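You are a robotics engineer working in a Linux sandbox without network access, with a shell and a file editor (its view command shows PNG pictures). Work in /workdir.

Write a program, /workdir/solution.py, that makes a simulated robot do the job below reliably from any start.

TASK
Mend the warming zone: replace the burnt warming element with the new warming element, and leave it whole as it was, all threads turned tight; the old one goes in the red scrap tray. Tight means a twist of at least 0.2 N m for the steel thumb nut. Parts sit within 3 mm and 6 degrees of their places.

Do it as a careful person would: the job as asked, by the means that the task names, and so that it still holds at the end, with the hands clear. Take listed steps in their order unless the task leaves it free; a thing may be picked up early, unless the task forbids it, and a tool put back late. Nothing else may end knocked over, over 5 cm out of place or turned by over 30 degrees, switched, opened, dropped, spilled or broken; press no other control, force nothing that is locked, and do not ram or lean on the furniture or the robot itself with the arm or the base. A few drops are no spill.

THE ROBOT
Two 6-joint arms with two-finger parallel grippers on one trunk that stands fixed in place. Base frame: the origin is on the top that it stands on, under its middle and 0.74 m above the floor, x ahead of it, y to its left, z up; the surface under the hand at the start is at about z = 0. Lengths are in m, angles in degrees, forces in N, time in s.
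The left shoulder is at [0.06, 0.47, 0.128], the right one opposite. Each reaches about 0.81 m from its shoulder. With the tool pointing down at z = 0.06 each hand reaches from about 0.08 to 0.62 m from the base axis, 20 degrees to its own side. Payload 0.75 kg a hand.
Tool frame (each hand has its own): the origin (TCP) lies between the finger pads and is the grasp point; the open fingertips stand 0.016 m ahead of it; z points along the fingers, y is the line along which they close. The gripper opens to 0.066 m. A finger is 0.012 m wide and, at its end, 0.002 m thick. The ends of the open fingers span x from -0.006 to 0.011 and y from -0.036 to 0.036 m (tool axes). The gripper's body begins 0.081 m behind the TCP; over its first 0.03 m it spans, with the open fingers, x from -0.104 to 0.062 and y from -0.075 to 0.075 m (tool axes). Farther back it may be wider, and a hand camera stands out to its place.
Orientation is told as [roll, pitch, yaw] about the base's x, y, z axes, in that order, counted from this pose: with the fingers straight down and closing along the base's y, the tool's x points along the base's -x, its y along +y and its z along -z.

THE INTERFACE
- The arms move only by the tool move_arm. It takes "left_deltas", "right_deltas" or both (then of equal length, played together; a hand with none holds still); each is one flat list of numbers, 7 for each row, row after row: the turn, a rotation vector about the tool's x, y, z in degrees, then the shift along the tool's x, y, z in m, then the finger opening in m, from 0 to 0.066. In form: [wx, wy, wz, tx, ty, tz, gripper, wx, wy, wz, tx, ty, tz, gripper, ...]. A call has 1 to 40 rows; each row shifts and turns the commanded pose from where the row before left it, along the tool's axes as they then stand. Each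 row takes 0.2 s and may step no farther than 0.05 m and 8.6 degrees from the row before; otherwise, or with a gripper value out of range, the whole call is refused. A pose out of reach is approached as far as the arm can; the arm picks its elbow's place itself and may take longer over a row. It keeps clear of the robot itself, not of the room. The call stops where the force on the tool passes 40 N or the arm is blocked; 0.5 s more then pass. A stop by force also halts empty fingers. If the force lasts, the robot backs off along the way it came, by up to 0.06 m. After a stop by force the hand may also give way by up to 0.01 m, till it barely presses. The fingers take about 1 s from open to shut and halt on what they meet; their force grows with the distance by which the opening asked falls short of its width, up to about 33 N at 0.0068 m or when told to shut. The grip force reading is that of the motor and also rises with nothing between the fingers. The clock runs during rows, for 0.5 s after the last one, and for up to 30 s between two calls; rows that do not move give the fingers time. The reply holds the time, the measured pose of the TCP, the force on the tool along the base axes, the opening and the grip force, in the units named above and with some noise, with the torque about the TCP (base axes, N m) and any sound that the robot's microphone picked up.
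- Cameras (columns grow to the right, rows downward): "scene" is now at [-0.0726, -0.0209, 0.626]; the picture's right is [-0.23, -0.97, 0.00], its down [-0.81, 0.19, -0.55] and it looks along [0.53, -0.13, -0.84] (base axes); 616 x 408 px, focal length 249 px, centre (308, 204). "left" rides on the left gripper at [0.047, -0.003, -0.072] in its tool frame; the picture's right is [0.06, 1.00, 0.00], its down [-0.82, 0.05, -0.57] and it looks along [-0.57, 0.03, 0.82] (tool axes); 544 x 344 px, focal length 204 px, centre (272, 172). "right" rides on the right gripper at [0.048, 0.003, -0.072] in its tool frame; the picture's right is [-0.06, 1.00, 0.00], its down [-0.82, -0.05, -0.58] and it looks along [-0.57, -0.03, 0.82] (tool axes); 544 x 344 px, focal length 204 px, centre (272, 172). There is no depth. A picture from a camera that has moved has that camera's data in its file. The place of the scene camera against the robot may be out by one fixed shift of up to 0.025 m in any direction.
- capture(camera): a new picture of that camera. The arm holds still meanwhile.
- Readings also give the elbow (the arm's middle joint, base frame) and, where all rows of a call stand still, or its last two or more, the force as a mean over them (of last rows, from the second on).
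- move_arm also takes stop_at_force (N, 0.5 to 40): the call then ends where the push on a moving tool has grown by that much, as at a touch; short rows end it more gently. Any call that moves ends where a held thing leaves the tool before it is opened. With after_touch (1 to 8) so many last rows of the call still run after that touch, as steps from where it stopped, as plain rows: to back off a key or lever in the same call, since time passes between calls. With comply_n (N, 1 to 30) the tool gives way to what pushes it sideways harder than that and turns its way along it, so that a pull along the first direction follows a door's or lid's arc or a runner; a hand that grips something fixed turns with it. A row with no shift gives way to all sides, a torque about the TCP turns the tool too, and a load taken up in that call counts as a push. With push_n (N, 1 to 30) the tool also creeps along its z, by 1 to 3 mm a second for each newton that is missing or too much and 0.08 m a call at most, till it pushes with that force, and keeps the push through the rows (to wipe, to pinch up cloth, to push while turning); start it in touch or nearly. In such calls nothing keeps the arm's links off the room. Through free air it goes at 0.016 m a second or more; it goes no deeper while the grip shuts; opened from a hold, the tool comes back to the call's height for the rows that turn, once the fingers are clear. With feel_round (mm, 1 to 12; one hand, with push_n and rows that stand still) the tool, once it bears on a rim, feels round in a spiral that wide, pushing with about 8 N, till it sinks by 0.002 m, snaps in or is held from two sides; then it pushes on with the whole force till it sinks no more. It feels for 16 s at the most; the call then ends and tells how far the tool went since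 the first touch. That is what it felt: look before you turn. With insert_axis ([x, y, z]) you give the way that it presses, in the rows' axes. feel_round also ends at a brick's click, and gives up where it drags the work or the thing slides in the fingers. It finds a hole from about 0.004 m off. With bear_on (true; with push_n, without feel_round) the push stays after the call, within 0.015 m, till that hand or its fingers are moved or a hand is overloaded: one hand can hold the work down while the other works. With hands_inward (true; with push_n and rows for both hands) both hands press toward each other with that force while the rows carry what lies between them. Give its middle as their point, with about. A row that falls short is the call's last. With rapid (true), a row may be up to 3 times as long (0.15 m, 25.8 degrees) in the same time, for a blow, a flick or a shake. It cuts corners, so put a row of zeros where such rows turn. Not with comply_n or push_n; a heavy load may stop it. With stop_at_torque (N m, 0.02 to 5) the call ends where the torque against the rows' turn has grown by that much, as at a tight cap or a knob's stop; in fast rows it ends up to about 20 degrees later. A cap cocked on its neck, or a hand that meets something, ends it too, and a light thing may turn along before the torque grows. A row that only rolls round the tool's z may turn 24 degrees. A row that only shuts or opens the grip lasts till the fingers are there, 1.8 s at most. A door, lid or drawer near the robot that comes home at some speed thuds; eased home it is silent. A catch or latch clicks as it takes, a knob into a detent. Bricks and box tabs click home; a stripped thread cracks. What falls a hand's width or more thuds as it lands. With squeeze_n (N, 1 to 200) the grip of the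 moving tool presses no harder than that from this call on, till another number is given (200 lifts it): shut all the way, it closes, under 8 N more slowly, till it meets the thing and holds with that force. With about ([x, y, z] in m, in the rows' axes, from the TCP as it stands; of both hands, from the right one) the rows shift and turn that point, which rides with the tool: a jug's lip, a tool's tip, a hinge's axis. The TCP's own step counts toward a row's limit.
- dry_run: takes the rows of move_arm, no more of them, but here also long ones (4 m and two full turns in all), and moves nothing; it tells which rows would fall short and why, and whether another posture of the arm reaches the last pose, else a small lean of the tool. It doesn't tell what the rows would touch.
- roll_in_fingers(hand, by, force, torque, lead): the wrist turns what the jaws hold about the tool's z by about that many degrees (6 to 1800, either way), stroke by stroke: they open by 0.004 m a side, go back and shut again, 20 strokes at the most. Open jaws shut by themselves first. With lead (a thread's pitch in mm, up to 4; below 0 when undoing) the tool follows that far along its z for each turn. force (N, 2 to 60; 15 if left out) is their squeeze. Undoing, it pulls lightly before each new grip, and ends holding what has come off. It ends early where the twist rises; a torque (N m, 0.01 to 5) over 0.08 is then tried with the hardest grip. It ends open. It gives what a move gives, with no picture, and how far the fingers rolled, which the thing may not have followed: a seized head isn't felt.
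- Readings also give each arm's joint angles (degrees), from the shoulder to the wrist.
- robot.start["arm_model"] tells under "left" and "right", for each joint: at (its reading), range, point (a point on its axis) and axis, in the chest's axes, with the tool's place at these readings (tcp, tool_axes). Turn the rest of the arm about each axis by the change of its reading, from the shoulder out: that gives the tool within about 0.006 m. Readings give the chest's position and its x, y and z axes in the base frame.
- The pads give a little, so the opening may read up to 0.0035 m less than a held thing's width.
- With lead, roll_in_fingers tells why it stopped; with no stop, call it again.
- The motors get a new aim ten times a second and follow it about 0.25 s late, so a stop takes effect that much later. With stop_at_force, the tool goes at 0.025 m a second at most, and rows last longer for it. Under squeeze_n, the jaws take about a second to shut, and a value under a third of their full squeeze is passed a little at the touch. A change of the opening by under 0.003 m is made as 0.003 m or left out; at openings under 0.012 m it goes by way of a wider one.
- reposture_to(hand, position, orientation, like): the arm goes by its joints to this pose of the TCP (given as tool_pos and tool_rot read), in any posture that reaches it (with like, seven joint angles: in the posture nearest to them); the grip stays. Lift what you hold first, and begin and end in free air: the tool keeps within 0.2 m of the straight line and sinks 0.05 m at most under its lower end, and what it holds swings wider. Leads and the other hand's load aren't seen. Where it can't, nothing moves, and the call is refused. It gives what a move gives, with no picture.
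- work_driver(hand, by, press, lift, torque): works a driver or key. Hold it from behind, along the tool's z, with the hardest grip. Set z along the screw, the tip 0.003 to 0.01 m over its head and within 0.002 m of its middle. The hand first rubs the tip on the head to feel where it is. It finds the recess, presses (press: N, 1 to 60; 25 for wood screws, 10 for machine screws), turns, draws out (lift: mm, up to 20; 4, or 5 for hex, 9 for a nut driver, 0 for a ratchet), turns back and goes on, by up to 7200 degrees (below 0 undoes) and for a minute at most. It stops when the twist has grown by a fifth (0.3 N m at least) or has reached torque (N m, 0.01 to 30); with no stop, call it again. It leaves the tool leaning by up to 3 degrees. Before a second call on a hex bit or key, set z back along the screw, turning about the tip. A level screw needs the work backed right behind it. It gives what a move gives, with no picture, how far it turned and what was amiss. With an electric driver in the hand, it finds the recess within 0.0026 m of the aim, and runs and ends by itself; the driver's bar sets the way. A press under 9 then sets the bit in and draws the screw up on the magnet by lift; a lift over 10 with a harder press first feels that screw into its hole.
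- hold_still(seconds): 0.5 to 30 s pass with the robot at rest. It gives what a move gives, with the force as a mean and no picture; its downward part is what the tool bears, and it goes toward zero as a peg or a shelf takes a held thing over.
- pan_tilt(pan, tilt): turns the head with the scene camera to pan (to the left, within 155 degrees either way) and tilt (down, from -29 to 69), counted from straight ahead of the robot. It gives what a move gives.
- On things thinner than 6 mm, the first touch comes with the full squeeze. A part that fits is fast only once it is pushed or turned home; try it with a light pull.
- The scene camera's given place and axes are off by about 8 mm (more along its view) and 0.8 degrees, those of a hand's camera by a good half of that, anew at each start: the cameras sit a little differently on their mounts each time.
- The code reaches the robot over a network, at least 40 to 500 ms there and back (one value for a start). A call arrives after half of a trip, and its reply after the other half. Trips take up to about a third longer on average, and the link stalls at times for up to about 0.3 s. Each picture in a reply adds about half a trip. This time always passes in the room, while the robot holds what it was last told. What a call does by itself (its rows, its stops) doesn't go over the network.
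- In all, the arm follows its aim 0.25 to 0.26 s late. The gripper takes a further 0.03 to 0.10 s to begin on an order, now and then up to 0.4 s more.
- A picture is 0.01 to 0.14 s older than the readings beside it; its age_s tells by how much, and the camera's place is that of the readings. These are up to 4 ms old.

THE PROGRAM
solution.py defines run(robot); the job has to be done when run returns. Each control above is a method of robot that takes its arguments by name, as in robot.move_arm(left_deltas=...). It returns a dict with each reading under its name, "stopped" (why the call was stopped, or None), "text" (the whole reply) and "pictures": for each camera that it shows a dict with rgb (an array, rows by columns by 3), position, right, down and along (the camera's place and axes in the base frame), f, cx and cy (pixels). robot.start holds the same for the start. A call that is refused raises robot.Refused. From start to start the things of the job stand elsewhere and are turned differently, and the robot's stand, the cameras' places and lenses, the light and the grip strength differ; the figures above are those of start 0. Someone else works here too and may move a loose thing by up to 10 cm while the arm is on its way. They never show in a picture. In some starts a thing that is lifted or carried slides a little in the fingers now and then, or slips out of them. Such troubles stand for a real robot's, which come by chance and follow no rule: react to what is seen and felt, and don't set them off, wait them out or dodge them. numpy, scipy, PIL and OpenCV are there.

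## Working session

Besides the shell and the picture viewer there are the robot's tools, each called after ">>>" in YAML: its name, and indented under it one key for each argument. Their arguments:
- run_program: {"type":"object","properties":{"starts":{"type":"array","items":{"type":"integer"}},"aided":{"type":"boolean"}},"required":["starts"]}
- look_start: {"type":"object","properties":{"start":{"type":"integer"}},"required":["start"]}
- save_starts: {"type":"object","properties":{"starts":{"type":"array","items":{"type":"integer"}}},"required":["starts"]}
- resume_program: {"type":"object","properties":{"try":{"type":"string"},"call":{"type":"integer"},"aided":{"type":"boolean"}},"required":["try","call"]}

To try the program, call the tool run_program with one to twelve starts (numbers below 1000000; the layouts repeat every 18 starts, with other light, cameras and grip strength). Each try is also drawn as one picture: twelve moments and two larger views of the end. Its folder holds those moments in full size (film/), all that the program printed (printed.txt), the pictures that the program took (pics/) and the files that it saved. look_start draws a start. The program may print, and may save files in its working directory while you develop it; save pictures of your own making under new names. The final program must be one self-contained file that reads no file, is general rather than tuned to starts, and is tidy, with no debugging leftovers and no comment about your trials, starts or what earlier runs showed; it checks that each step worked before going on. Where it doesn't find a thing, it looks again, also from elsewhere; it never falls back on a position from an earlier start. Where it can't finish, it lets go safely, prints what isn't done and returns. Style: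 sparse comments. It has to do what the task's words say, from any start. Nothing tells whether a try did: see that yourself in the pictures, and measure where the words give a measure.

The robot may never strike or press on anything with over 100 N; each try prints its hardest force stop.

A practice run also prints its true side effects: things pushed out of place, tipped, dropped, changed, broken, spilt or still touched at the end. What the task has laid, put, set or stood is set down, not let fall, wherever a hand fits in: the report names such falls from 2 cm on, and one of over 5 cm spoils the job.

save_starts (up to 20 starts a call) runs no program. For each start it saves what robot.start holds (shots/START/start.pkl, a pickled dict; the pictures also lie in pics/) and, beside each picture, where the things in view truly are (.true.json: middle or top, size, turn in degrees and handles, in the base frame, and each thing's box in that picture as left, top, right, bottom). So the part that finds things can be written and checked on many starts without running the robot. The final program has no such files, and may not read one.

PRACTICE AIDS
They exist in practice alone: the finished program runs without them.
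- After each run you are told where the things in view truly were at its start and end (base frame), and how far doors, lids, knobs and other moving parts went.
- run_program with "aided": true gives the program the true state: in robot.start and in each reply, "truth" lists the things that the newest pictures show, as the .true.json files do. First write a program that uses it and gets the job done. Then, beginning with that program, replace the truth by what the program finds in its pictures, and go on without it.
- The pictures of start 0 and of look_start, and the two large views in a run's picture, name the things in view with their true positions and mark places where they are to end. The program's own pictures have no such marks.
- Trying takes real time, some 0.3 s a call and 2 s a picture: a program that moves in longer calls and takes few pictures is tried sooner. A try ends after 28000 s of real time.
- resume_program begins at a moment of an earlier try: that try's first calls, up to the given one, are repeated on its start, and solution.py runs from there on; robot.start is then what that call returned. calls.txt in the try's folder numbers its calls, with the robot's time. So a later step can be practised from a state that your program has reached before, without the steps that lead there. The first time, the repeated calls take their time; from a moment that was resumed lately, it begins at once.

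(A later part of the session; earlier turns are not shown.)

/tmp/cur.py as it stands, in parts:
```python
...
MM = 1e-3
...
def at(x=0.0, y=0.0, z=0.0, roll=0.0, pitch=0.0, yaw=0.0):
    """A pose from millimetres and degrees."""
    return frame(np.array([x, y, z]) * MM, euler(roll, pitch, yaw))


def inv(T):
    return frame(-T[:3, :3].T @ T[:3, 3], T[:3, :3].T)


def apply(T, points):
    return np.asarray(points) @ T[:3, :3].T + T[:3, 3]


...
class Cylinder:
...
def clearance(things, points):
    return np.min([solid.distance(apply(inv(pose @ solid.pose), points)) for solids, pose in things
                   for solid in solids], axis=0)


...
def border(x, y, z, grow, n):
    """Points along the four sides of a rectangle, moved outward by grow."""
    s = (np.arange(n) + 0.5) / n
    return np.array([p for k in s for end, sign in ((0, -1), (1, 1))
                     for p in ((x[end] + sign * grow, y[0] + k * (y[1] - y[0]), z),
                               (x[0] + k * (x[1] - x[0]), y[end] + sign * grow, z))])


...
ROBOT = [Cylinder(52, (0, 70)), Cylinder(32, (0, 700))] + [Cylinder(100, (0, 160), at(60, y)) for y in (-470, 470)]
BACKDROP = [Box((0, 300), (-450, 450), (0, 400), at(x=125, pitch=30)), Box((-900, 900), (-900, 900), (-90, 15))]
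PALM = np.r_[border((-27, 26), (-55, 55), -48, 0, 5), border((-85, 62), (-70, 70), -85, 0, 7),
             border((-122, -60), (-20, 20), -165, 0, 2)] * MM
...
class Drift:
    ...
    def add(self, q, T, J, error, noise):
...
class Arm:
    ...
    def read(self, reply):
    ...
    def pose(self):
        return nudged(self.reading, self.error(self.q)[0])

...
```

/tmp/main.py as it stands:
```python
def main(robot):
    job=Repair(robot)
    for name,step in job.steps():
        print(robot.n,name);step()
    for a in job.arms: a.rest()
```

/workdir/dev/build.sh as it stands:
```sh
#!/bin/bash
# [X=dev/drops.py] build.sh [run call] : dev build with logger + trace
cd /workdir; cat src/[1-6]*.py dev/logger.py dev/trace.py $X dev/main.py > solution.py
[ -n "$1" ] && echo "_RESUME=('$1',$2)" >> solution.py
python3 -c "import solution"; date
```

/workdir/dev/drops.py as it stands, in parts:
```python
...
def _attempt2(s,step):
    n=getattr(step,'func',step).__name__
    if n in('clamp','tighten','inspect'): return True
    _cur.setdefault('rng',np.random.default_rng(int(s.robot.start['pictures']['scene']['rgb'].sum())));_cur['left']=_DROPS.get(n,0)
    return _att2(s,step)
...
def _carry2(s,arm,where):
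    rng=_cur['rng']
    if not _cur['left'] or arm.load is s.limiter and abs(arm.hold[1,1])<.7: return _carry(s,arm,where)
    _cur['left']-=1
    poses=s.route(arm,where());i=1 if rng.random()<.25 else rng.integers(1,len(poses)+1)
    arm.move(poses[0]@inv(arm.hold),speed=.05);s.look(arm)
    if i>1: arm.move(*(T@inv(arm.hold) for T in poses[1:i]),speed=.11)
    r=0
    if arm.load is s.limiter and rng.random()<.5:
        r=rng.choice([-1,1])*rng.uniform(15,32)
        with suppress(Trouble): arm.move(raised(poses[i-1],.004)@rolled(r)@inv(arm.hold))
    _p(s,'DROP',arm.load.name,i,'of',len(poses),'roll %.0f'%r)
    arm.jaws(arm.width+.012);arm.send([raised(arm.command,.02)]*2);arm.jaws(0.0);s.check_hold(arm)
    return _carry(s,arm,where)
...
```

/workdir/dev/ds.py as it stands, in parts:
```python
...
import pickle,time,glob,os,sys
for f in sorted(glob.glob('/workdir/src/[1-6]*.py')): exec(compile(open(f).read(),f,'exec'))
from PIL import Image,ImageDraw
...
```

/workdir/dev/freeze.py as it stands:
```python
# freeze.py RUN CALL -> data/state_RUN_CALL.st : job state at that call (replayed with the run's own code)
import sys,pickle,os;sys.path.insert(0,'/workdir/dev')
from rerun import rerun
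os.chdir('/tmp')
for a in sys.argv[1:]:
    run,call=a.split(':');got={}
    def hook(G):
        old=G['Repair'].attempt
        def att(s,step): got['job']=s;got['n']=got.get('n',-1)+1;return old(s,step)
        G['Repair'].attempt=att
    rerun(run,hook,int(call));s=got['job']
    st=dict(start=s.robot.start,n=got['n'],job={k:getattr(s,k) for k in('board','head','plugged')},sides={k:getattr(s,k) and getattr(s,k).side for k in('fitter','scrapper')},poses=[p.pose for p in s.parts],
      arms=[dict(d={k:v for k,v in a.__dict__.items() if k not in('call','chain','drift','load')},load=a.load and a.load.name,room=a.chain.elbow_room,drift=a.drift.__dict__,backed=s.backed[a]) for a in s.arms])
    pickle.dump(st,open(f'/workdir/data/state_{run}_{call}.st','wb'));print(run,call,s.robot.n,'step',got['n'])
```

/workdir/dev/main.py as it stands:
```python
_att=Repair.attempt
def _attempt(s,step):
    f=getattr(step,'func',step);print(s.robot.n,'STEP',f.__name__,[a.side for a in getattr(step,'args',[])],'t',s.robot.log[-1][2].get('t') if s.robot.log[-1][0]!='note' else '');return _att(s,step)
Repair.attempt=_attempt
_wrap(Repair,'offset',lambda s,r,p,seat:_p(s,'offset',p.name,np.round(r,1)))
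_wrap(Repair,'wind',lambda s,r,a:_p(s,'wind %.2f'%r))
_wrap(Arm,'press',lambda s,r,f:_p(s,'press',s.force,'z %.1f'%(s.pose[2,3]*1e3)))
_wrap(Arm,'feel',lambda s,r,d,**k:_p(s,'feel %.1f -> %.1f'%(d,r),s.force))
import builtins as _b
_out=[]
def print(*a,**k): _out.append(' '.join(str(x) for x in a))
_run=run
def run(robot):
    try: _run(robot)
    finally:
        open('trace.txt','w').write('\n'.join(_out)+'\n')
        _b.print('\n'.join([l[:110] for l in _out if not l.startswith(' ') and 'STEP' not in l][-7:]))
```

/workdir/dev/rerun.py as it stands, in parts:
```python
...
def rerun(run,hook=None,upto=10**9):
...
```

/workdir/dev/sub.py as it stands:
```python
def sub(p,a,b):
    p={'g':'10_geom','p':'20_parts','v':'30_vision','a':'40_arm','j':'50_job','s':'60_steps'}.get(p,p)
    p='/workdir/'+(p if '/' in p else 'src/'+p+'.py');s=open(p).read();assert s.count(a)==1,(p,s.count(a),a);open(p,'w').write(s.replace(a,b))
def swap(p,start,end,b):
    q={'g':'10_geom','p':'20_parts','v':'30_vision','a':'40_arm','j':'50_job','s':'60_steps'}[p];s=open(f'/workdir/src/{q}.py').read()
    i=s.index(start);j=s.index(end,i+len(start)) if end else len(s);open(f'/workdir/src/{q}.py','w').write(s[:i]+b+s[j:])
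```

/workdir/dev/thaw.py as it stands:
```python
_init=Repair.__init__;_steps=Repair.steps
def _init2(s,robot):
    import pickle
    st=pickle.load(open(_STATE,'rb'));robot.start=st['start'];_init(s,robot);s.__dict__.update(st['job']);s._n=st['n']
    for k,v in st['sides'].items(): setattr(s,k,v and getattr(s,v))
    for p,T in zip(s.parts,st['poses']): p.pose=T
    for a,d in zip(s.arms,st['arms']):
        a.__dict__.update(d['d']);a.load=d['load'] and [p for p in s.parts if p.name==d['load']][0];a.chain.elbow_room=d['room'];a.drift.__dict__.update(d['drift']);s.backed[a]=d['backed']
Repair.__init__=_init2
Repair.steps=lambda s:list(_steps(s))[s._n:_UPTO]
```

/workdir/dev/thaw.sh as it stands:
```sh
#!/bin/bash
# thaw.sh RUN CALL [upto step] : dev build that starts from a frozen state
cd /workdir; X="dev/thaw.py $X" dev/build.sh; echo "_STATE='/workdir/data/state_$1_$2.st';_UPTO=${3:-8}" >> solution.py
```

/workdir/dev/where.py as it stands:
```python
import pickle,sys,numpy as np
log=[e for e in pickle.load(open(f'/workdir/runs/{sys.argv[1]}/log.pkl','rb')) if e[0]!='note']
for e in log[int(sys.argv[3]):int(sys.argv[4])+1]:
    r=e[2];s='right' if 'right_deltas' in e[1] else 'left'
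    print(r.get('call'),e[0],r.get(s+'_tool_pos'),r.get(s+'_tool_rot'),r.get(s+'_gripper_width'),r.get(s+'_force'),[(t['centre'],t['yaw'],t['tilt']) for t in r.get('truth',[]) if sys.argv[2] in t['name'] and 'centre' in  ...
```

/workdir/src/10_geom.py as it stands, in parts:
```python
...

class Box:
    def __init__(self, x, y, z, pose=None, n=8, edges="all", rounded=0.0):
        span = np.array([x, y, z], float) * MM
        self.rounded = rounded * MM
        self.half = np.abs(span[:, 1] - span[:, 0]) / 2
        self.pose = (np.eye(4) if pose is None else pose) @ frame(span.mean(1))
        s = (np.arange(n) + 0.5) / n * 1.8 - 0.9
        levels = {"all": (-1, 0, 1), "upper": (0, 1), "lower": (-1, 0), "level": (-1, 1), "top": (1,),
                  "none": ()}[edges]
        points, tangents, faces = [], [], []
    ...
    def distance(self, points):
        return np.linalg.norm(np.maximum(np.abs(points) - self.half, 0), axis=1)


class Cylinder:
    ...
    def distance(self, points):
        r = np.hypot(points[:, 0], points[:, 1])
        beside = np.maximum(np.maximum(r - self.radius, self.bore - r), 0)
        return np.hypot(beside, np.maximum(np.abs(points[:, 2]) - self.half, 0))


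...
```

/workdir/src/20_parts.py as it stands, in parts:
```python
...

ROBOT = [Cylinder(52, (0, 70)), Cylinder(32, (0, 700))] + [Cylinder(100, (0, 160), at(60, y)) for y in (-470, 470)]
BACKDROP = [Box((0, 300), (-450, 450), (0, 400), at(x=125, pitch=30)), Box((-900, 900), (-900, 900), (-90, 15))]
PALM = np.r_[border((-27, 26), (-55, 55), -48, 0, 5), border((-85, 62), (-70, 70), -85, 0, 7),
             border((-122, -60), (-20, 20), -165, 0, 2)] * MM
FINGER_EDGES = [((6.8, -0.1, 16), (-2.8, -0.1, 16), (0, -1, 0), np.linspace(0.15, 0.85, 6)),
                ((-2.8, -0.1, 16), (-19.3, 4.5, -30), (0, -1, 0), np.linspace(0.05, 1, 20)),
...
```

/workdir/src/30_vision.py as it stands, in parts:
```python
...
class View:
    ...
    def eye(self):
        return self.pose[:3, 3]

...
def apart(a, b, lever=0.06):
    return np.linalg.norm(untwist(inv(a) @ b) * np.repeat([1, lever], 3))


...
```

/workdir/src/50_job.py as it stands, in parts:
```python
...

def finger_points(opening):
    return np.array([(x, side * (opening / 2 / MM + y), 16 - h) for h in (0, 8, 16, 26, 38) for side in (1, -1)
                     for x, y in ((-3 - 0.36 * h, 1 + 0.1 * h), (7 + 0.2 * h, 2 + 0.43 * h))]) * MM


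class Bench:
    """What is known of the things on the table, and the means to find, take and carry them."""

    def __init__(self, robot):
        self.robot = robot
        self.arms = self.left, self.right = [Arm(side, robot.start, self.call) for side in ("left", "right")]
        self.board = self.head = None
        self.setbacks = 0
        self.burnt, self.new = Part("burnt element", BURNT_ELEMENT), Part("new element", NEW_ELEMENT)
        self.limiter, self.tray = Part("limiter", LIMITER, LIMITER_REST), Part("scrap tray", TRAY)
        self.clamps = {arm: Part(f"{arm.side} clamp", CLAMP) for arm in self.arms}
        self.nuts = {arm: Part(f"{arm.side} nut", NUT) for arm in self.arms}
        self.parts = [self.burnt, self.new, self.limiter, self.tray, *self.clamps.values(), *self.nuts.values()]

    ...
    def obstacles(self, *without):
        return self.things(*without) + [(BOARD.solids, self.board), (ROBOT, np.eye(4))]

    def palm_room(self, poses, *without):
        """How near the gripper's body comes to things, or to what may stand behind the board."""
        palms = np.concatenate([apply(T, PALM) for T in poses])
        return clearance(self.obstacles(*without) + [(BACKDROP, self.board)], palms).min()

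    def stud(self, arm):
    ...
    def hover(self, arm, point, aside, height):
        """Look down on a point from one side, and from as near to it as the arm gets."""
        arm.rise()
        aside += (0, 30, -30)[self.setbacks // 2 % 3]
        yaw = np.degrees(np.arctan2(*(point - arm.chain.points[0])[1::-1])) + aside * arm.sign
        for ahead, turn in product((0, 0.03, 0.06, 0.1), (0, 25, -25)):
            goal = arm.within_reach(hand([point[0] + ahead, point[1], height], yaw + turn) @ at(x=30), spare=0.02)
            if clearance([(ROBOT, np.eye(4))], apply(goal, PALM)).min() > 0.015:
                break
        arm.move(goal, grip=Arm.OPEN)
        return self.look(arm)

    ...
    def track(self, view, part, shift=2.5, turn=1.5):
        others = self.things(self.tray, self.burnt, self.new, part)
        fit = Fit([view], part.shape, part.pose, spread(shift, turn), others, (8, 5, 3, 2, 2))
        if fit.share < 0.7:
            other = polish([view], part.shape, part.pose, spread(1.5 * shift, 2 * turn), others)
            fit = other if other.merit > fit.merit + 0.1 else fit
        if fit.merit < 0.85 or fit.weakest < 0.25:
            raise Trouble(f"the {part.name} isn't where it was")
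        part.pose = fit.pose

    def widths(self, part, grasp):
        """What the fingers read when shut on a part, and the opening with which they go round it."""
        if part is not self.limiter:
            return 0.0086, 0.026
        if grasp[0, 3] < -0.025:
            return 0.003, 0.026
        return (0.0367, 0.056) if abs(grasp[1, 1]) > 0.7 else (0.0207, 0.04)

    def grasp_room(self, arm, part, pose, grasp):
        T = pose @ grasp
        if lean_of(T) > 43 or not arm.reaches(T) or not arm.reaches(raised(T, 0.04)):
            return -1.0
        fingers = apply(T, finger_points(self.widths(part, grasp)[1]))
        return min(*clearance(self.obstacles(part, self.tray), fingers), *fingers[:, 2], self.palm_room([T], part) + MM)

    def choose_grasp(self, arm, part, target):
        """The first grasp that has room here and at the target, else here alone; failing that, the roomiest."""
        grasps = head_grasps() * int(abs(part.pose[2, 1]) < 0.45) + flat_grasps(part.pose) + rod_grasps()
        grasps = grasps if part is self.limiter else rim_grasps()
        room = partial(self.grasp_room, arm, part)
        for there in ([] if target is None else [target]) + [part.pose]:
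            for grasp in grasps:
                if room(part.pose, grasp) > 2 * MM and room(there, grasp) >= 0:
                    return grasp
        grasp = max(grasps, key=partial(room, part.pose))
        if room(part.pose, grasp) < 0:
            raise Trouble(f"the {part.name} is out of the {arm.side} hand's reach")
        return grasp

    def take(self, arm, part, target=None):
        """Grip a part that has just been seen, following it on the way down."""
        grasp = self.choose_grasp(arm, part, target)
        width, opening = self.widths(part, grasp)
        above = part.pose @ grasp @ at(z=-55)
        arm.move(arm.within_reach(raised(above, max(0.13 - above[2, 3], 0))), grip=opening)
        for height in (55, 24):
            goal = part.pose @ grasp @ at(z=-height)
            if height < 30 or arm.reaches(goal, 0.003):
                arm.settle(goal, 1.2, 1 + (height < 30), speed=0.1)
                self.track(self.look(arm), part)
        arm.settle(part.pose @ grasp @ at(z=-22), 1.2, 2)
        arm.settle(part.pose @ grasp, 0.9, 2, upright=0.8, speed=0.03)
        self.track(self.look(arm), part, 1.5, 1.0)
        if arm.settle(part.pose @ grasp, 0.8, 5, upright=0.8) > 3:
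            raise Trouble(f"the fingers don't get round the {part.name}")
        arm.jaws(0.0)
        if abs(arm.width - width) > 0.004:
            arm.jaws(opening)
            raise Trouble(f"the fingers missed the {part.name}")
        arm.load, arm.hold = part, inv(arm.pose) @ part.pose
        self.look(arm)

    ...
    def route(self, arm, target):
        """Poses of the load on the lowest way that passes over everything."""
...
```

View /tmp/a.png

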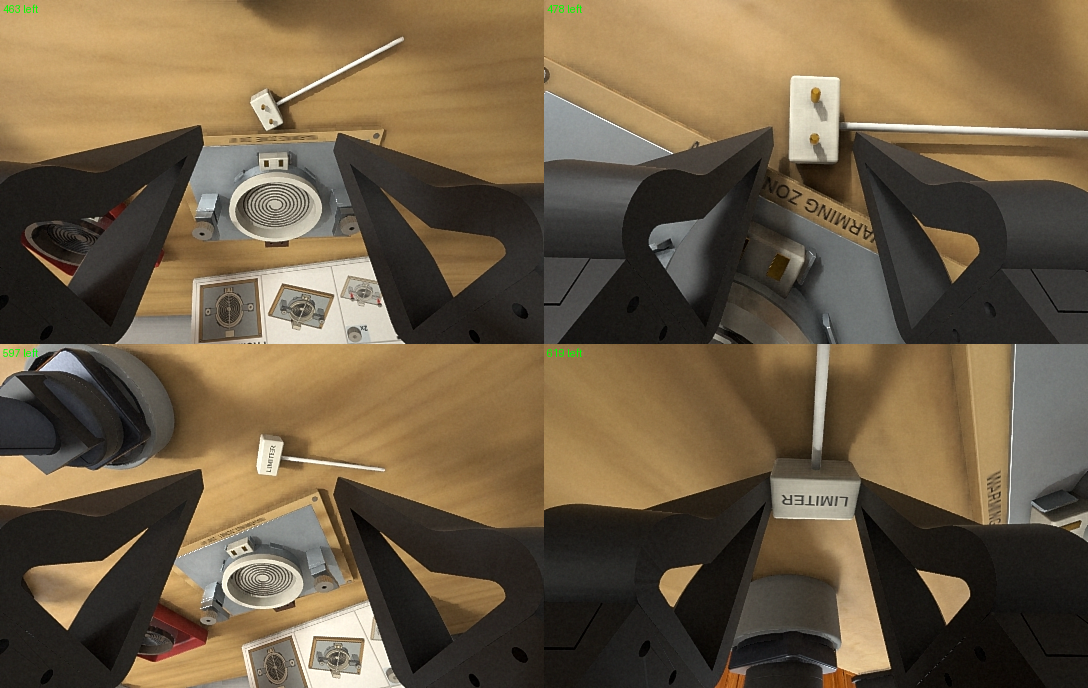

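```bash
cd /tmp && export OMP_NUM_THREADS=1 OPENBLAS_NUM_THREADS=1 && cat > /workdir/dev/tracks.py <<'EOF'
# prints the fit figures of every failed track() of a run
import sys;sys.path.insert(0,'/workdir/dev')
from rerun import rerun
def hook(G):
    old=G['Bench'].track
    def tr(s,view,part,shift=2.5,turn=1.5):
        try: return old(s,view,part,shift,turn)
        except G['Trouble']:
            sys.stderr.write('%d %s %s %s\n'%(s.robot.n,part.name,['%.2f%+.2f w%.2f n%d'%(f.share,f.likeness,f.weakest,f.seen) for f in G['_fits'][-3:]],G['terr'](s,part)));raise
    G['Bench'].track=tr
for a in sys.argv[1:]:
    r,u=a.split(':');rerun(r,hook,int(u))
EOF
(timeout 550 python3 /workdir/dev/tracks.py 028_start28:290 > /tmp/t1.txt 2>&1 &) ; timeout 550 python3 /workdir/dev/freeze.py 028_start28:206 028_start32:211; timeout 300 python3 /workdir/dev/tracks.py 026_start15:14; sleep 20; cat /tmp/t1.txt; grep -h "isn't where" -B2 /workdir/runs/01[4-9]*/trace.txt | cut -c1-120 | head -30
```

```text
028_start28 206 207 step 4
028_start32 211 212 step 4
225 limiter ['0.60-0.06 w0.40 n182', '0.60-0.06 w0.39 n183', '0.60-0.06 w0.40 n182'] err [-0.1  0.  -0.1] yaw 180 tilt 178/180
   414 seek 2 limiter 0.79+0.87 w0.57 err [  0.4  -0.3 -12.3] yaw -179 tilt 3/180
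   414 grasp left lean 0/3 0.0367 room 0.005
Trouble: the limiter isn't where it was.
--
   553 seek 2 limiter 0.57+0.35 w0.44 err [-24.3 -34.7 -39.5] yaw 80 tilt 61/90
   553 grasp left lean 30/33 0.0207 room 0.000
Trouble: the limiter isn't where it was.
--
   627 seek 2 limiter 0.67+0.31 w0.53 err [-18.9 -11.  -19.1] yaw -85 tilt 26/90
   627 grasp left lean 60/35 0.0207 room 0.000
Trouble: the limiter isn't where it was.
--
   494 grasp left lean 80/33 0.0207 room 0.007
   498 track limiter 0.54+0.64 w0.31 err [  30.7 -157.9  -75.4] yaw 25 tilt 113/90
Trouble: the limiter isn't where it was.
   509 seek 2 limiter 0.55+0.64 w0.44 err [  20.6 -118.4  -36.9] yaw 28 tilt 27/90
   509 grasp left lean 0/27 0.0367 room 0.024
Trouble: the limiter isn't where it was.
--
   551 seek 2 limiter 0.51+0.71 w0.41 err [  22.5 -149.3  -63.5] yaw 24 tilt 162/90
   551 grasp left lean 170/28 0.0207 room 0.003
Trouble: the limiter isn't where it was.
--
   604 seek 2 limiter 0.54+0.72 w0.36 err [  25.4 -129.7  -72.8] yaw 23 tilt 4/90
   604 grasp left lean 20/17 0.0207 room 0.002
Trouble: the limiter isn't where it was.
--
   456 seek 2 limiter 0.73+0.40 w0.50 err [ 73.3   4.1 -73.5] yaw -179 tilt 1/90
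   456 grasp left lean 0/1 0.0367 room 0.005
Trouble: the limiter isn't where it was.StopIteration()
StopIteration()
13 limiter ['0.58-0.00 w0.38 n174', '0.55+0.09 w0.38 n176', '0.55+0.10 w0.39 n178'] err [ 0.5 -0.1 -0.1] yaw -91 tilt 92/90
StopIteration()
```

```bash
cd /workdir && cat /tmp/t1.txt; python3 - <<'EOF'
exec(open('dev/sub.py').read())
sub('p','''ROBOT = [Cylinder(52, (0, 70)), Cylinder(32, (0, 700))] + [Cylinder(100, (0, 160), at(60, y)) for y in (-470, 470)]
''','''ROBOT = [Cylinder(52, (0, 70)), Cylinder(22, (0, 700))] + [Cylinder(100, (0, 160), at(60, y)) for y in (-470, 470)]
MAST_BERTH = [Cylinder(64, (0, 82)), Cylinder(36, (0, 700))]
''')
sub('p','''             border((-122, -60), (-20, 20), -165, 0, 2)] * MM
''','''             border((26, 66), (-28, 28), -58, 0, 3), border((-122, 35), (-20, 20), -165, 0, 4)] * MM
''')
swap('j','def finger_points(opening):','class Bench:','''def finger_points(opening):
    """Points along the ridges of both fingers, the tips first."""
    tips = np.array([(-3, 1, 16), (7, 2, 16), (-3, 2, 16), (2, 2, 16), (7, 1, 16)])
    roots = np.array([(-27, 7, -50), (20, 30, -50), (-18, 22, -50), (-8, 36, -50), (28, 6, -50)])
    points = np.concatenate([tips + k * (roots - tips) for k in np.linspace(0, 0.84, 8)]) * MM + [0, opening / 2, 0]
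    return (points[:, None] * [[1, 1, 1], [1, -1, 1]]).reshape(-1, 3)


''')
sub('j','''        """How near the gripper's body comes to things, or to what may stand behind the board."""
        palms = np.concatenate([apply(T, PALM) for T in poses])
        return clearance(self.obstacles(*without) + [(BACKDROP, self.board)], palms).min()
''','''        """How near the gripper's body comes to things, to the mast or to what may stand behind the board."""
        palms = np.concatenate([apply(T, PALM) for T in poses])
        return clearance(self.obstacles(*without) + [(BACKDROP, self.board), (MAST_BERTH, np.eye(4))], palms).min()
''')
sub('j','''            if clearance([(ROBOT, np.eye(4))], apply(goal, PALM)).min() > 0.015:''','''            if clearance([(ROBOT + MAST_BERTH, np.eye(4))], apply(goal, PALM)).min() > 0.011:''')
sub('j','''        self.setbacks = 0
''','''        self.setbacks, self.foiled = 0, []
''')
sub('s','''        self.setbacks = 0
''','''        self.setbacks, self.foiled = 0, []
''')
sub('j','''        if fit.merit < 0.85 or fit.weakest < 0.25:''','''        if fit.merit < 0.85 and fit.share < 0.5 or fit.weakest < 0.25:''')
sub('j','''        return min(*clearance(self.obstacles(part, self.tray), fingers), *fingers[:, 2], self.palm_room([T], part) + MM)
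''','''        palm = self.palm_room([T, T @ at(z=-55)], part)
        return min(*clearance(self.obstacles(part, self.tray), fingers), *fingers[:, 2], palm + MM)
''')
sub('j','''        """The first grasp that has room here and at the target, else here alone; failing that, the roomiest."""
''','''        """Of the grasps that haven't failed, the first with room here and at the target, or here, or the roomiest."""
''')
sub('j','''        room = partial(self.grasp_room, arm, part)
''','''        grasps = [grasp for grasp in grasps if all(apart(part.pose @ grasp, T) > 0.015 for T in self.foiled)] or grasps
        room = partial(self.grasp_room, arm, part)
''')
sub('j','''        if room(part.pose, grasp) < 0:
''','''        if room(part.pose, grasp) < 0:
            self.foiled.clear()
''')
sub('j','''        width, opening = self.widths(part, grasp)
        above''','''        self.foiled.append(part.pose @ grasp)
        width, opening = self.widths(part, grasp)
        above''')
sub('j','''        arm.load, arm.hold = part, inv(arm.pose) @ part.pose
''','''        self.foiled.pop()
        arm.load, arm.hold = part, inv(arm.pose) @ part.pose
''')
EOF
sed -n '/^def finger_points/,/^class Bench/p' src/50_job.py
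cat > dev/regrasp.py <<'EOF'
# replays runs with their own code; at each choose_grasp/route compares with what the CURRENT src would choose
import sys,glob,time,numpy as np;sys.path.insert(0,'/workdir/dev')
from rerun import rerun
N={};exec(''.join(open(f).read() for f in sorted(glob.glob('/workdir/src/[1-6]*.py'))),N)
def clone(s):
    class R: start=s.robot.start;Refused=KeyError
    n=N['Repair'](R);n.board=s.board
    for p,q in zip(n.parts,s.parts): p.pose=q.pose
    for a,b in zip(n.arms,s.arms):
        a.__dict__.update({k:v for k,v in b.__dict__.items() if k not in('call','load')});a.load=b.load and n.parts[s.parts.index(b.load)]
    return n
def hook(G):
    old=G['Bench'].choose_grasp;oldr=G['Bench'].route
    def cg(s,arm,part,target):
        g=old(s,arm,part,target);n=clone(s);a,p=n.arms[s.arms.index(arm)],n.parts[s.parts.index(part)];t=time.process_time()
        try: h=n.choose_grasp(a,p,target)
        except N['Trouble'] as e: sys.stderr.write(f'  {s.robot.n} {e}\n');return g
        same=np.allclose(g,h)
        sys.stderr.write('  %d %s room %.1f->%.1f %s %.1fs\n'%(s.robot.n,part.name[:5],1e3*s.grasp_room(arm,part,part.pose,g),1e3*n.grasp_room(a,p,p.pose,g),'' if same else 'NEW lean %.0f/%.0f w%.3f room %.1f'%(N['lean_of'](h),N['lean_of'](p.pose@h),n.widths(p,h)[0],1e3*n.grasp_room(a,p,p.pose,h)),time.process_time()-t));return g
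    def rt(s,arm,target):
        n=clone(s)
        try: z=max(T[2,3] for T in n.route(n.arms[s.arms.index(arm)],target))
        except N['Trouble']: z=-1
        try: r=oldr(s,arm,target)
        except G['Trouble']: sys.stderr.write('  %d route none -> %.3f\n'%(s.robot.n,z)) if s.robot.n not in seen else 0;seen.add(s.robot.n);raise
        y=max(T[2,3] for T in r)
        if abs(y-z)>.002: sys.stderr.write('  %d route z %.3f -> %.3f\n'%(s.robot.n,y,z))
        return r
    seen=set();G['Bench'].choose_grasp=cg;G['Bench'].route=rt
for a in sys.argv[1:]:
    r,u=(a+':9999').split(':')[:2];sys.stderr.write(r+'\n');rerun(r,hook,int(u))
EOF
cd /tmp; export OMP_NUM_THREADS=1 OPENBLAS_NUM_THREADS=1; (timeout 560 python3 /workdir/dev/regrasp.py 028_start31:619 028_start32:223 > /tmp/t1.txt 2>&1 &) ; timeout 560 python3 /workdir/dev/regrasp.py 028_start27:446 017_start9:480 017_start11:480 016_start1:480 2>&1; cat /tmp/t1.txt
```

```text
225 limiter ['0.60-0.06 w0.40 n182', '0.60-0.06 w0.39 n183', '0.60-0.06 w0.40 n182'] err [-0.1  0.  -0.1] yaw 180 tilt 178/180
def finger_points(opening):
    """Points along the ridges of both fingers, the tips first."""
    tips = np.array([(-3, 1, 16), (7, 2, 16), (-3, 2, 16), (2, 2, 16), (7, 1, 16)])
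    roots = np.array([(-27, 7, -50), (20, 30, -50), (-18, 22, -50), (-8, 36, -50), (28, 6, -50)])
    points = np.concatenate([tips + k * (roots - tips) for k in np.linspace(0, 0.84, 8)]) * MM + [0, opening / 2, 0]
    return (points[:, None] * [[1, 1, 1], [1, -1, 1]]).reshape(-1, 3)


class Bench:
028_start27
  174 limit room 11.2->11.2  0.1s
  211 limit room 9.8->9.6  0.0s
  258 burnt room 11.3->11.3  0.0s
  291 burnt room 39.8->35.8  0.0s
  335 new e room 16.4->16.4  0.1s
  362 new e room 16.7->16.7  0.1s
  414 limit room 13.8->13.8  0.1s
  445 limit room 6.9->1.0 NEW lean 70/21 w0.021 room 19.1 0.4s
StopIteration()
017_start9
TypeError('hook.<locals>.cg() takes 4 positional arguments but 6 were given')
017_start11
TypeError('hook.<locals>.cg() takes 4 positional arguments but 6 were given')
016_start1
TypeError('hook.<locals>.cg() takes 4 positional arguments but 6 were given')
028_start31
  161 limit room 10.8->10.8  0.1s
  199 limit room 7.7->7.7  0.0s
  247 burnt room 11.7->11.7  0.1s
  275 burnt room 18.1->18.1  0.0s
  317 new e room 16.6->16.6  0.0s
  344 new e room 23.2->23.2  0.1s
  428 limit room 11.7->11.7  0.1s
  463 limit room 4.6->4.6  0.4s
  491 limit room 2.4->1.6 NEW lean 160/21 w0.021 room 4.3 0.5s
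  508 limit room 4.3->4.1  0.4s
78/180
259 limiter ['0.57-0.13 w0.37 n181', '0.53-0.02 w0.35 n178', '0.53-0.02 w0.35 n178'] err [0.1 1.4 2.2] yaw 180 tilt 178/180
269 limiter ['0.62-0.08 w0.45 n201', '0.61+0.07 w0.40 n201', '0.61+0.07 w0.42 n201'] err [0.  0.4 1.1] yaw 179 tilt 179/180
280 limiter ['0.63-0.12 w0.38 n201', '0.61-0.01 w0.35 n200', '0.57+0.02 w0.34 n199'] err [-0.1  0.3 -1.3] yaw 179 tilt 179/180
```

```bash
cd /tmp; export OMP_NUM_THREADS=1 OPENBLAS_NUM_THREADS=1; cat > /tmp/blk.py <<'EOF'
import sys,numpy as np;sys.argv=sys.argv[:1];exec(open('/workdir/dev/regrasp.py').read())
np.set_printoptions(suppress=True,precision=1,linewidth=200)
got={}
def hk(G):
    old=G['Repair'].attempt
    def att(s,step): got['s']=s;return old(s,step)
    G['Repair'].attempt=att
    o2=G['Arm'].settle
    def st(a,g,*x,**k): got['g']=g;return o2(a,g,*x,**k)
    G['Arm'].settle=st
rerun('028_start31',hk,483);n=clone(got['s']);a=n.left;T=a.pose
print(T[:3,3]*1e3,got['g'][:3,3]*1e3,N['lean_of'](T),n.board[:3,3]*1e3)
for name,P in(('finger',N['finger_points'](a.width)),('palm',N['PALM'])):
    W=N['apply'](T,P);c=N['clearance'](n.obstacles(n.limiter),W)
    for i in np.argsort(c)[:4]: print(name,P[i]*1e3,W[i]*1e3,'%.1f'%(c[i]*1e3))
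c=N['clearance']([(N['LIMITER'].solids,n.limiter.pose)],N['apply'](T,N['finger_points'](a.width)));print(np.sort(c)[:4]*1e3)
rim=N['apply'](n.new.pose,np.c_[63*np.cos(np.linspace(0,6.28,40)),63*np.sin(np.linspace(0,6.28,40)),np.full(40,30)]*1e-3)
print((N['apply'](N['inv'](T),rim)*1e3)[10:26])
EOF
timeout 550 python3 /tmp/blk.py; cat /tmp/t1.txt | tr -d '\0' | tail -12
```

```text
[156.08   6.05  20.96] [156.23   7.07  16.87] 33.32191167866978 [274.42   5.69   0.  ]
finger [-17.4  -24.95 -23.6 ] [191.37  -5.    31.68] 3.3
finger [ -8.76 -22.79   0.16] [172.18 -11.77  16.52] 4.5
finger [ -6.6  -27.15   0.16] [172.34 -16.46  17.8 ] 5.8
finger [-12.   -34.35 -23.6 ] [191.15 -15.37  34.85] 6.2
palm [-27. -44. -48.] [218.63 -13.11  47.21] 2.0
palm [-27. -22. -48.] [209.49   6.89  46.73] 2.0
palm [-85.   0. -85.] [262.91  55.48  45.33] 4.0
palm [-21.7 -55.  -48. ] [219.15 -24.9   50.36] 5.2
[5.88 5.88 7.39 9.34]
[[-96.31   7.72 -92.36]
 [-88.18  10.76 -87.13]
 [-79.77  12.21 -81.67]
 [-71.29  12.03 -76.12]
 [-62.97  10.23 -70.63]
 [-55.01   6.86 -65.33]
 [-47.63   2.   -60.37]
 [-41.02  -4.23 -55.87]
 [-35.35 -11.65 -51.95]
 [-30.76 -20.09 -48.71]
 [-27.37 -29.31 -46.24]
 [-25.27 -39.09 -44.59]
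 [-24.52 -49.16 -43.82]
 [-25.13 -59.28 -43.94]
 [-27.1  -69.17 -44.94]
 [-30.35 -78.58 -46.81]]
  344 new e room 23.2->23.2  0.1s
  428 limit room 11.7->11.7  0.1s
  463 limit room 4.6->4.6  0.4s
  491 limit room 2.4->1.6 NEW lean 160/21 w0.021 room 4.3 0.5s
  508 limit room 4.3->4.1  0.4s
  552 limit room 16.0->16.0  0.3s
  597 limit room 8.5->4.8  0.0s
  619 route none -> 0.066
err [0.1 1.4 2.2] yaw 180 tilt 178/180
269 limiter ['0.62-0.08 w0.45 n201', '0.61+0.07 w0.40 n201', '0.61+0.07 w0.42 n201'] err [0.  0.4 1.1] yaw 179 tilt 179/180
280 limiter ['0.63-0.12 w0.38 n201', '0.61-0.01 w0.35 n200', '0.57+0.02 w0.34 n199'] err [-0.1  0.3 -1.3] yaw 179 tilt 179/180
StopIteration()StopIteration()
```

```bash
cd /workdir && python3 - <<'EOF'
exec(open('dev/sub.py').read())
sub('j','*fingers[:, 2], palm + MM)','*fingers[:, 2], palm / 4)')
sub('p','border((26, 66), (-28, 28), -58, 0, 3)','border((-48, 66), (-28, 28), -60, 0, 5)')
EOF
cd /tmp; export OMP_NUM_THREADS=1 OPENBLAS_NUM_THREADS=1; (timeout 560 python3 /workdir/dev/regrasp.py 028_start32:223 028_start28:220 028_start31:619  > /tmp/t2.txt 2>&1 &) ; timeout 560 python3 /workdir/dev/regrasp.py 028_start29 028_start30 2>&1; sleep 30; cat /tmp/t2.txt
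```

```text
028_start29
  170 limit room 11.0->7.8  0.1s
  204 limit room 20.6->11.0  0.1s
  252 burnt room 11.9->9.6  0.1s
  289 burnt room 29.6->18.4  0.1s
  334 new e room 16.5->16.2  0.1s
  362 new e room 15.9->13.6  0.1s
  441 limit room 14.3->8.1  0.0s
  476 limit room 13.1->9.2  0.1s
  509 limit room 13.0->13.0  0.1s
028_start30
  171 limit room 11.5->7.8  0.0s
  204 limit room 21.2->8.6  0.1s
  251 burnt room 10.9->9.0  0.1s
  284 burnt room 28.7->15.9  0.1s
  326 new e room 16.3->4.7  0.1s
  355 new e room 13.7->3.2  0.1s
  411 limit room 12.5->12.5  0.0s
  440 limit room 7.4->3.7  0.2s
  481 limit room 13.3->12.9  0.0s
  512 limit room 14.1->6.1  0.0s
  556 limit room 20.0->14.1  0.1s
  592 limit room 11.8->11.8  0.0s
028_start32
  187 limit room 11.3->7.9  0.1s
  222 limit room 5.6->0.0 NEW lean 180/29 w0.003 room 5.6 0.3s
StopIteration()
028_start28
  174 limit room 11.8->7.8  0.0s
  219 limit room 6.4->0.0 NEW lean 180/3 w0.021 room 2.4 0.2s
StopIteration()
028_start31
  161 limit room 10.8->7.3  0.0s
  199 limit room 7.7->7.7  0.1s
  247 burnt room 11.7->9.3  0.0s
  275 burnt room 18.1->13.5  0.0s
  317 new e room 16.6->16.3  0.0s
  344 new e room 23.2->12.5  0.0s
  428 limit room 11.7->11.7  0.0s
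  463 limit room 4.6->1.4 NEW lean 160/20 w0.021 room 3.6 0.4s
  491 limit room 2.4->0.4 NEW lean 160/21 w0.021 room 2.8 0.4s
  508 limit room 4.3->1.9 NEW lean 170/15 w0.021 room 4.3 0.4s
  552 limit room 16.0->3.8  0.3s
  597 limit room 8.5->0.9 NEW lean 10/17 w0.037 room 9.7 0.1s
  619 route none -> 0.066
```

```bash
cd /workdir && dev/thaw.sh 028_start28 206 5
```

```text
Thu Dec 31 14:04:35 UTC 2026
```

>>> resume_program:
  try: "028_start28"
  call: 206
  aided: true

```text
start 28: the program ran to its end; ended at 508 s after 78 calls; force stops 0; side effects: none; picture: runs/029_start28/film.png
truly, at the start (base frame, m): new warming element middle [0.214, 0.239, 0.015], turned -103.0 degrees; hold-down clamp middle [0.283, 0.097, 0.049], turned -90.0 degrees; hold-down clamp middle [0.283, -0.066, 0.049], turned 90.0 degrees; heat limiter middle [0.299, 0.015, 0.041], turned -90.0 degrees; steel thumb nut middle [0.283, 0.11, 0.062], turned -90.0 degrees; steel thumb nut middle [0.283, -0.08, 0.062], turned -90.0 degrees; burnt warming element middle [0.275, 0.015, 0.029], turned -90.0 degrees; red scrap tray top [0.261, -0.259, 0.004], turned -85.0 degrees; red scrap tray middle [0.261, -0.259, 0.015], turned -85.0 degrees; warming zone leaflet middle [0.589, -0.022, 0.133], turned -94.0 degrees
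truly, at the end (base frame, m): new warming element middle [0.214, 0.239, 0.015], turned -103.0 degrees; hold-down clamp middle [0.295, 0.112, 0.053], turned 10.0 degrees; hold-down clamp middle [0.296, -0.081, 0.053], turned 0.0 degrees; heat limiter middle [0.114, 0.13, 0.016], turned -5.0 degrees; steel thumb nut middle [0.283, 0.11, 0.067], turned 122.0 degrees; steel thumb nut middle [0.283, -0.08, 0.067], turned 125.0 degrees; burnt warming element middle [0.275, 0.014, 0.029], turned -91.0 degrees; red scrap tray top [0.261, -0.259, 0.004], turned -85.0 degrees; red scrap tray middle [0.261, -0.259, 0.015], turned -85.0 degrees; white burner switch middle [0.333, -0.559, 0.026], turned -84.0 degrees; white burner switch middle [0.238, -0.56, 0.026], turned -97.0 degrees; red pilot light middle [0.413, -0.613, 0.018], turned 90.0 degrees; brown burner switch middle [0.333, -0.645, 0.026], turned -93.0 degrees; lamp holder middle [0.413, -0.635, 0.01], turned -90.0 degrees; brown burner switch middle [0.238, -0.645, 0.026], turned -86.0 degrees; warming zone leaflet middle [0.589, -0.022, 0.133], turned -94.0 degrees
Trouble: the fingers don't get round the limiter.
The warming zone is mended.
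```

```bash
cd /workdir && dev/thaw.sh 028_start32 211 8
```

```text
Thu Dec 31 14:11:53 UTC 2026
```

>>> resume_program:
  try: "028_start32"
  call: 211
  aided: true

```text
start 32: the program ran to its end; ended at 778 s after 313 calls; force stops 0; side effects: none; picture: runs/030_start32/film.png
truly, at the start (base frame, m): new warming element middle [0.343, 0.346, 0.015], turned -18.0 degrees; hold-down clamp middle [0.333, 0.147, 0.049], turned -90.0 degrees; hold-down clamp middle [0.333, -0.016, 0.049], turned 90.0 degrees; heat limiter middle [0.349, 0.065, 0.041], turned -90.0 degrees; steel thumb nut middle [0.333, 0.16, 0.062], turned -90.0 degrees; steel thumb nut middle [0.333, -0.03, 0.062], turned -90.0 degrees; burnt warming element middle [0.325, 0.065, 0.029], turned -90.0 degrees; red scrap tray top [0.197, -0.243, 0.004], turned -117.0 degrees; warming zone leaflet middle [0.585, -0.039, 0.133], turned -81.0 degrees; red scrap tray middle [0.197, -0.243, 0.015], turned -117.0 degrees
truly, at the end (base frame, m): new warming element middle [0.326, 0.065, 0.029], turned -90.0 degrees; hold-down clamp middle [0.347, 0.16, 0.053], turned 0.0 degrees; hold-down clamp middle [0.346, -0.031, 0.053], turned -1.0 degrees; heat limiter middle [0.349, 0.065, 0.041], turned -90.0 degrees; steel thumb nut middle [0.333, 0.16, 0.067], turned 132.0 degrees; steel thumb nut middle [0.333, -0.03, 0.067], turned 127.0 degrees; burnt warming element middle [0.2, -0.237, 0.019], turned -71.0 degrees; red scrap tray top [0.197, -0.243, 0.004], turned -117.0 degrees; red scrap tray middle [0.197, -0.243, 0.015], turned -117.0 degrees; white burner switch middle [0.383, -0.509, 0.026], turned -84.0 degrees; white burner switch middle [0.288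, -0.51, 0.026], turned -97.0 degrees; red pilot light middle [0.463, -0.563, 0.018], turned 90.0 degrees; brown burner switch middle [0.383, -0.595, 0.026], turned -93.0 degrees; brown burner switch middle [0.288, -0.595, 0.026], turned -86.0 degrees; lamp holder middle [0.463, -0.585, 0.01], turned -90.0 degrees; orange pilot light middle [0.463, -0.607, 0.018], turned 90.0 degrees
The warming zone is mended.
```

```bash
cd /workdir; cut -c1-140 runs/029_start28/trace.txt | grep -v "hold\|press\|route\|offset" | head -24; python3 dev/where.py 029_start28 limiter 14 30 | cut -c1-125;  grep "grasp\|seek 2 lim" runs/030_start32/trace.txt | cut -c1-140
```

```text
0 STEP unplug_limiter [] t 307.5
   5 seek 2 limiter NO 0.83 err [ 14.6 -72.   63.2] yaw -177 tilt 1/180
   7 seek 1 limiter 0.86+0.73 w0.84 err [  9.4   1.7 -26.4] yaw 179 tilt 7/180
   11 seek 2 limiter 0.64+0.47 w0.62 err [ 2.1 -0.2 -7.4] yaw 180 tilt 171/180
   11 grasp left lean 140/37 0.0207 room 0.000
   14 track limiter 0.85+0.41 w0.73 err [ 0.4 -0.5 -1.1] yaw 180 tilt 180/180
   17 track limiter 0.82+0.33 w0.81 err [ 0.3 -0.3 -1. ] yaw 179 tilt 179/180
   23 track limiter 0.71+0.48 w0.58 err [ 0.  -1.1 -0.9] yaw 180 tilt 178/180
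Trouble: the fingers don't get round the limiter.
   36 seek 2 limiter - err [-0.2  0.1 -0.7] yaw 179 tilt 179/180
   36 grasp left lean 180/1 0.0207 room 0.002
   39 track limiter 0.83+0.44 w0.66 err [ 0.1  0.  -0. ] yaw 180 tilt 179/180
   41 track limiter 0.85+0.05 w0.68 err [ 0.3  0.1 -0.7] yaw 180 tilt 179/180
   47 track limiter 0.83+0.26 w0.83 err [ 0.4  0.3 -0.1] yaw 180 tilt 180/180
   69 feel -22.0 -> -7.3 [1.2 2.3 9.8]
   77 seek 2 limiter 0.79+0.87 w0.67 err [ 0.4 -0.9 -0.1] yaw -180 tilt 179/180
The warming zone is mended.
14 capture None None None None [([0.284, 0.088, 0.03], 87.0, 180)] []
15 move_arm [0.3489, 0.1181, 0.0469] [-0.5, 38.9, 85.9] 0.0395 [-4.3, 2.4, 0.5] [([0.284, 0.088, 0.03], 87.0, 180)] []
16 move_arm [0.3503, 0.119, 0.0466] [-0.2, 39.0, 85.9] 0.0395 [-5.3, 2.6, 1.0] [([0.284, 0.088, 0.03], 87.0, 180)] []
17 capture None None None None [([0.284, 0.088, 0.03], 87.0, 180)] []
18 move_arm [0.3517, 0.1184, 0.047] [-0.5, 39.4, 86.0] 0.0395 [-2.4, 1.7, 0.1] [([0.284, 0.088, 0.03], 87.0, 180)] []
19 move_arm [0.3515, 0.1189, 0.0459] [-0.5, 38.9, 86.1] 0.0395 [-3.8, 3.7, 0.4] [([0.284, 0.088, 0.03], 87.0, 180)] []
20 move_arm [0.3539, 0.1047, 0.0322] [-0.2, 38.7, 86.9] 0.0392 [-0.6, 5.0, 3.7] [([0.284, 0.088, 0.03], 87.0, 180)] []
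21 move_arm [0.3538, 0.1043, 0.032] [-0.2, 38.4, 86.9] 0.0388 [2.8, 3.8, 3.8] [([0.284, 0.088, 0.03], 87.0, 180)] []
22 move_arm [0.3536, 0.1042, 0.0318] [-0.3, 38.2, 86.6] 0.0385 [3.9, 4.3, 6.0] [([0.284, 0.088, 0.03], 87.0, 180)] []
23 capture None None None None [([0.284, 0.088, 0.03], 87.0, 180)] []
24 move_arm [0.3537, 0.1047, 0.0313] [0.5, 37.3, 87.5] 0.0388 [3.6, 3.9, 5.5] [([0.284, 0.088, 0.03], 87.0, 180)] []
25 move_arm [0.3538, 0.1048, 0.031] [0.6, 36.6, 87.7] 0.0381 [6.5, 3.5, 7.2] [([0.284, 0.088, 0.03], 87.0, 180)] []
26 move_arm [0.3537, 0.1046, 0.0311] [0.5, 36.6, 87.5] 0.0378 [11.1, 1.9, 7.8] [([0.284, 0.088, 0.03], 87.0, 180)] []
27 move_arm [0.3534, 0.1047, 0.0309] [0.7, 36.4, 87.7] 0.0374 [13.7, 2.0, 8.3] [([0.284, 0.088, 0.03], 87.0, 180)] []
28 move_arm [0.3528, 0.105, 0.0314] [0.5, 36.0, 86.9] 0.0364 [16.3, 2.3, 5.5] [([0.284, 0.088, 0.03], 87.0, 180)] []
29 move_arm [0.3527, 0.1044, 0.031] [0.9, 36.2, 87.3] 0.0364 [17.6, 2.3, 6.6] [([0.284, 0.088, 0.03], 87.0, 180)] []
30 move_arm [0.3533, 0.1046, 0.0315] [0.7, 36.4, 87.1] 0.0378 [13.6, -3.8, 3.8] [([0.284, 0.088, 0.03], 87.0, 180)] []
   5 seek 2 limiter 0.87+0.75 w0.82 err [0.1 0.1 0.7] yaw 180 tilt 152/152
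   9 seek 2 limiter 0.81+0.73 w0.71 err [0.5 0.2 1.8] yaw 180 tilt 151/152
   9 grasp left lean 180/29 0.003 room 0.005
   49 seek 2 limiter 0.74+0.86 w0.63 err [-0.  -1.1 -2.8] yaw -179 tilt 179/180
   56 grasp right lean 0/1 0.0086 room 0.010
   107 grasp left lean 0/1 0.0086 room 0.014
   162 seek 2 limiter 0.77+0.84 w0.62 err [ 0.8 -0.8 -3.8] yaw -179 tilt 179/180
   162 grasp left lean 140/41 0.0207 room 0.003
   210 seek 2 limiter 0.71+0.87 w0.60 err [ 1.4 -1.4 -4. ] yaw -91 tilt 91/90
   210 grasp left lean 50/41 0.0207 room 0.006
   252 seek 2 limiter 0.80+0.89 w0.65 err [ 1.7 -0.4 -2.9] yaw -0 tilt 9/8
   252 grasp left lean 0/9 0.0367 room 0.012
   312 seek 2 limiter 0.82+0.66 w0.60 err [-0.3 -0.8 -0.2] yaw 0 tilt 1/0
```

```bash
cd /workdir && python3 - <<'EOF'
exec(open('dev/sub.py').read())
sub('g','''        return np.linalg.norm(np.maximum(np.abs(points) - self.half, 0), axis=1)
''','''        return outside(np.abs(points) - self.half)
''')
sub('g','''        beside = np.maximum(np.maximum(r - self.radius, self.bore - r), 0)
        return np.hypot(beside, np.maximum(np.abs(points[:, 2]) - self.half, 0))
''','''        beside = np.maximum(r - self.radius, (self.bore or -self.radius) - r)
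        return outside(np.c_[beside, np.abs(points[:, 2]) - self.half])
''')
sub('g','''class Box:
''','''def outside(excess):
    """Signed distance from a solid, given how far points lie beyond its faces."""
    return np.linalg.norm(np.maximum(excess, 0), axis=1) + np.minimum(reduce(np.maximum, excess.T), 0)


class Box:
''')
sub('j','''        if room(part.pose, grasp) < 0:
''','''        if room(part.pose, grasp) < -4 * MM:
''')
EOF
python3 - <<'EOF'
s=open('/workdir/dev/drops.py').read()
s=s.replace("('clamp','tighten','inspect')","('clamp','tighten','inspect','fit_new','plug_limiter')").replace("i=1 if rng.random()<.25 else","i=1 if 1 else").replace("rng.random()<.5:","0:")
open('/workdir/dev/drops1.py','w').write(s)
EOF
X=dev/drops1.py dev/build.sh
```

```text
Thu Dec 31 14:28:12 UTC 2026
```

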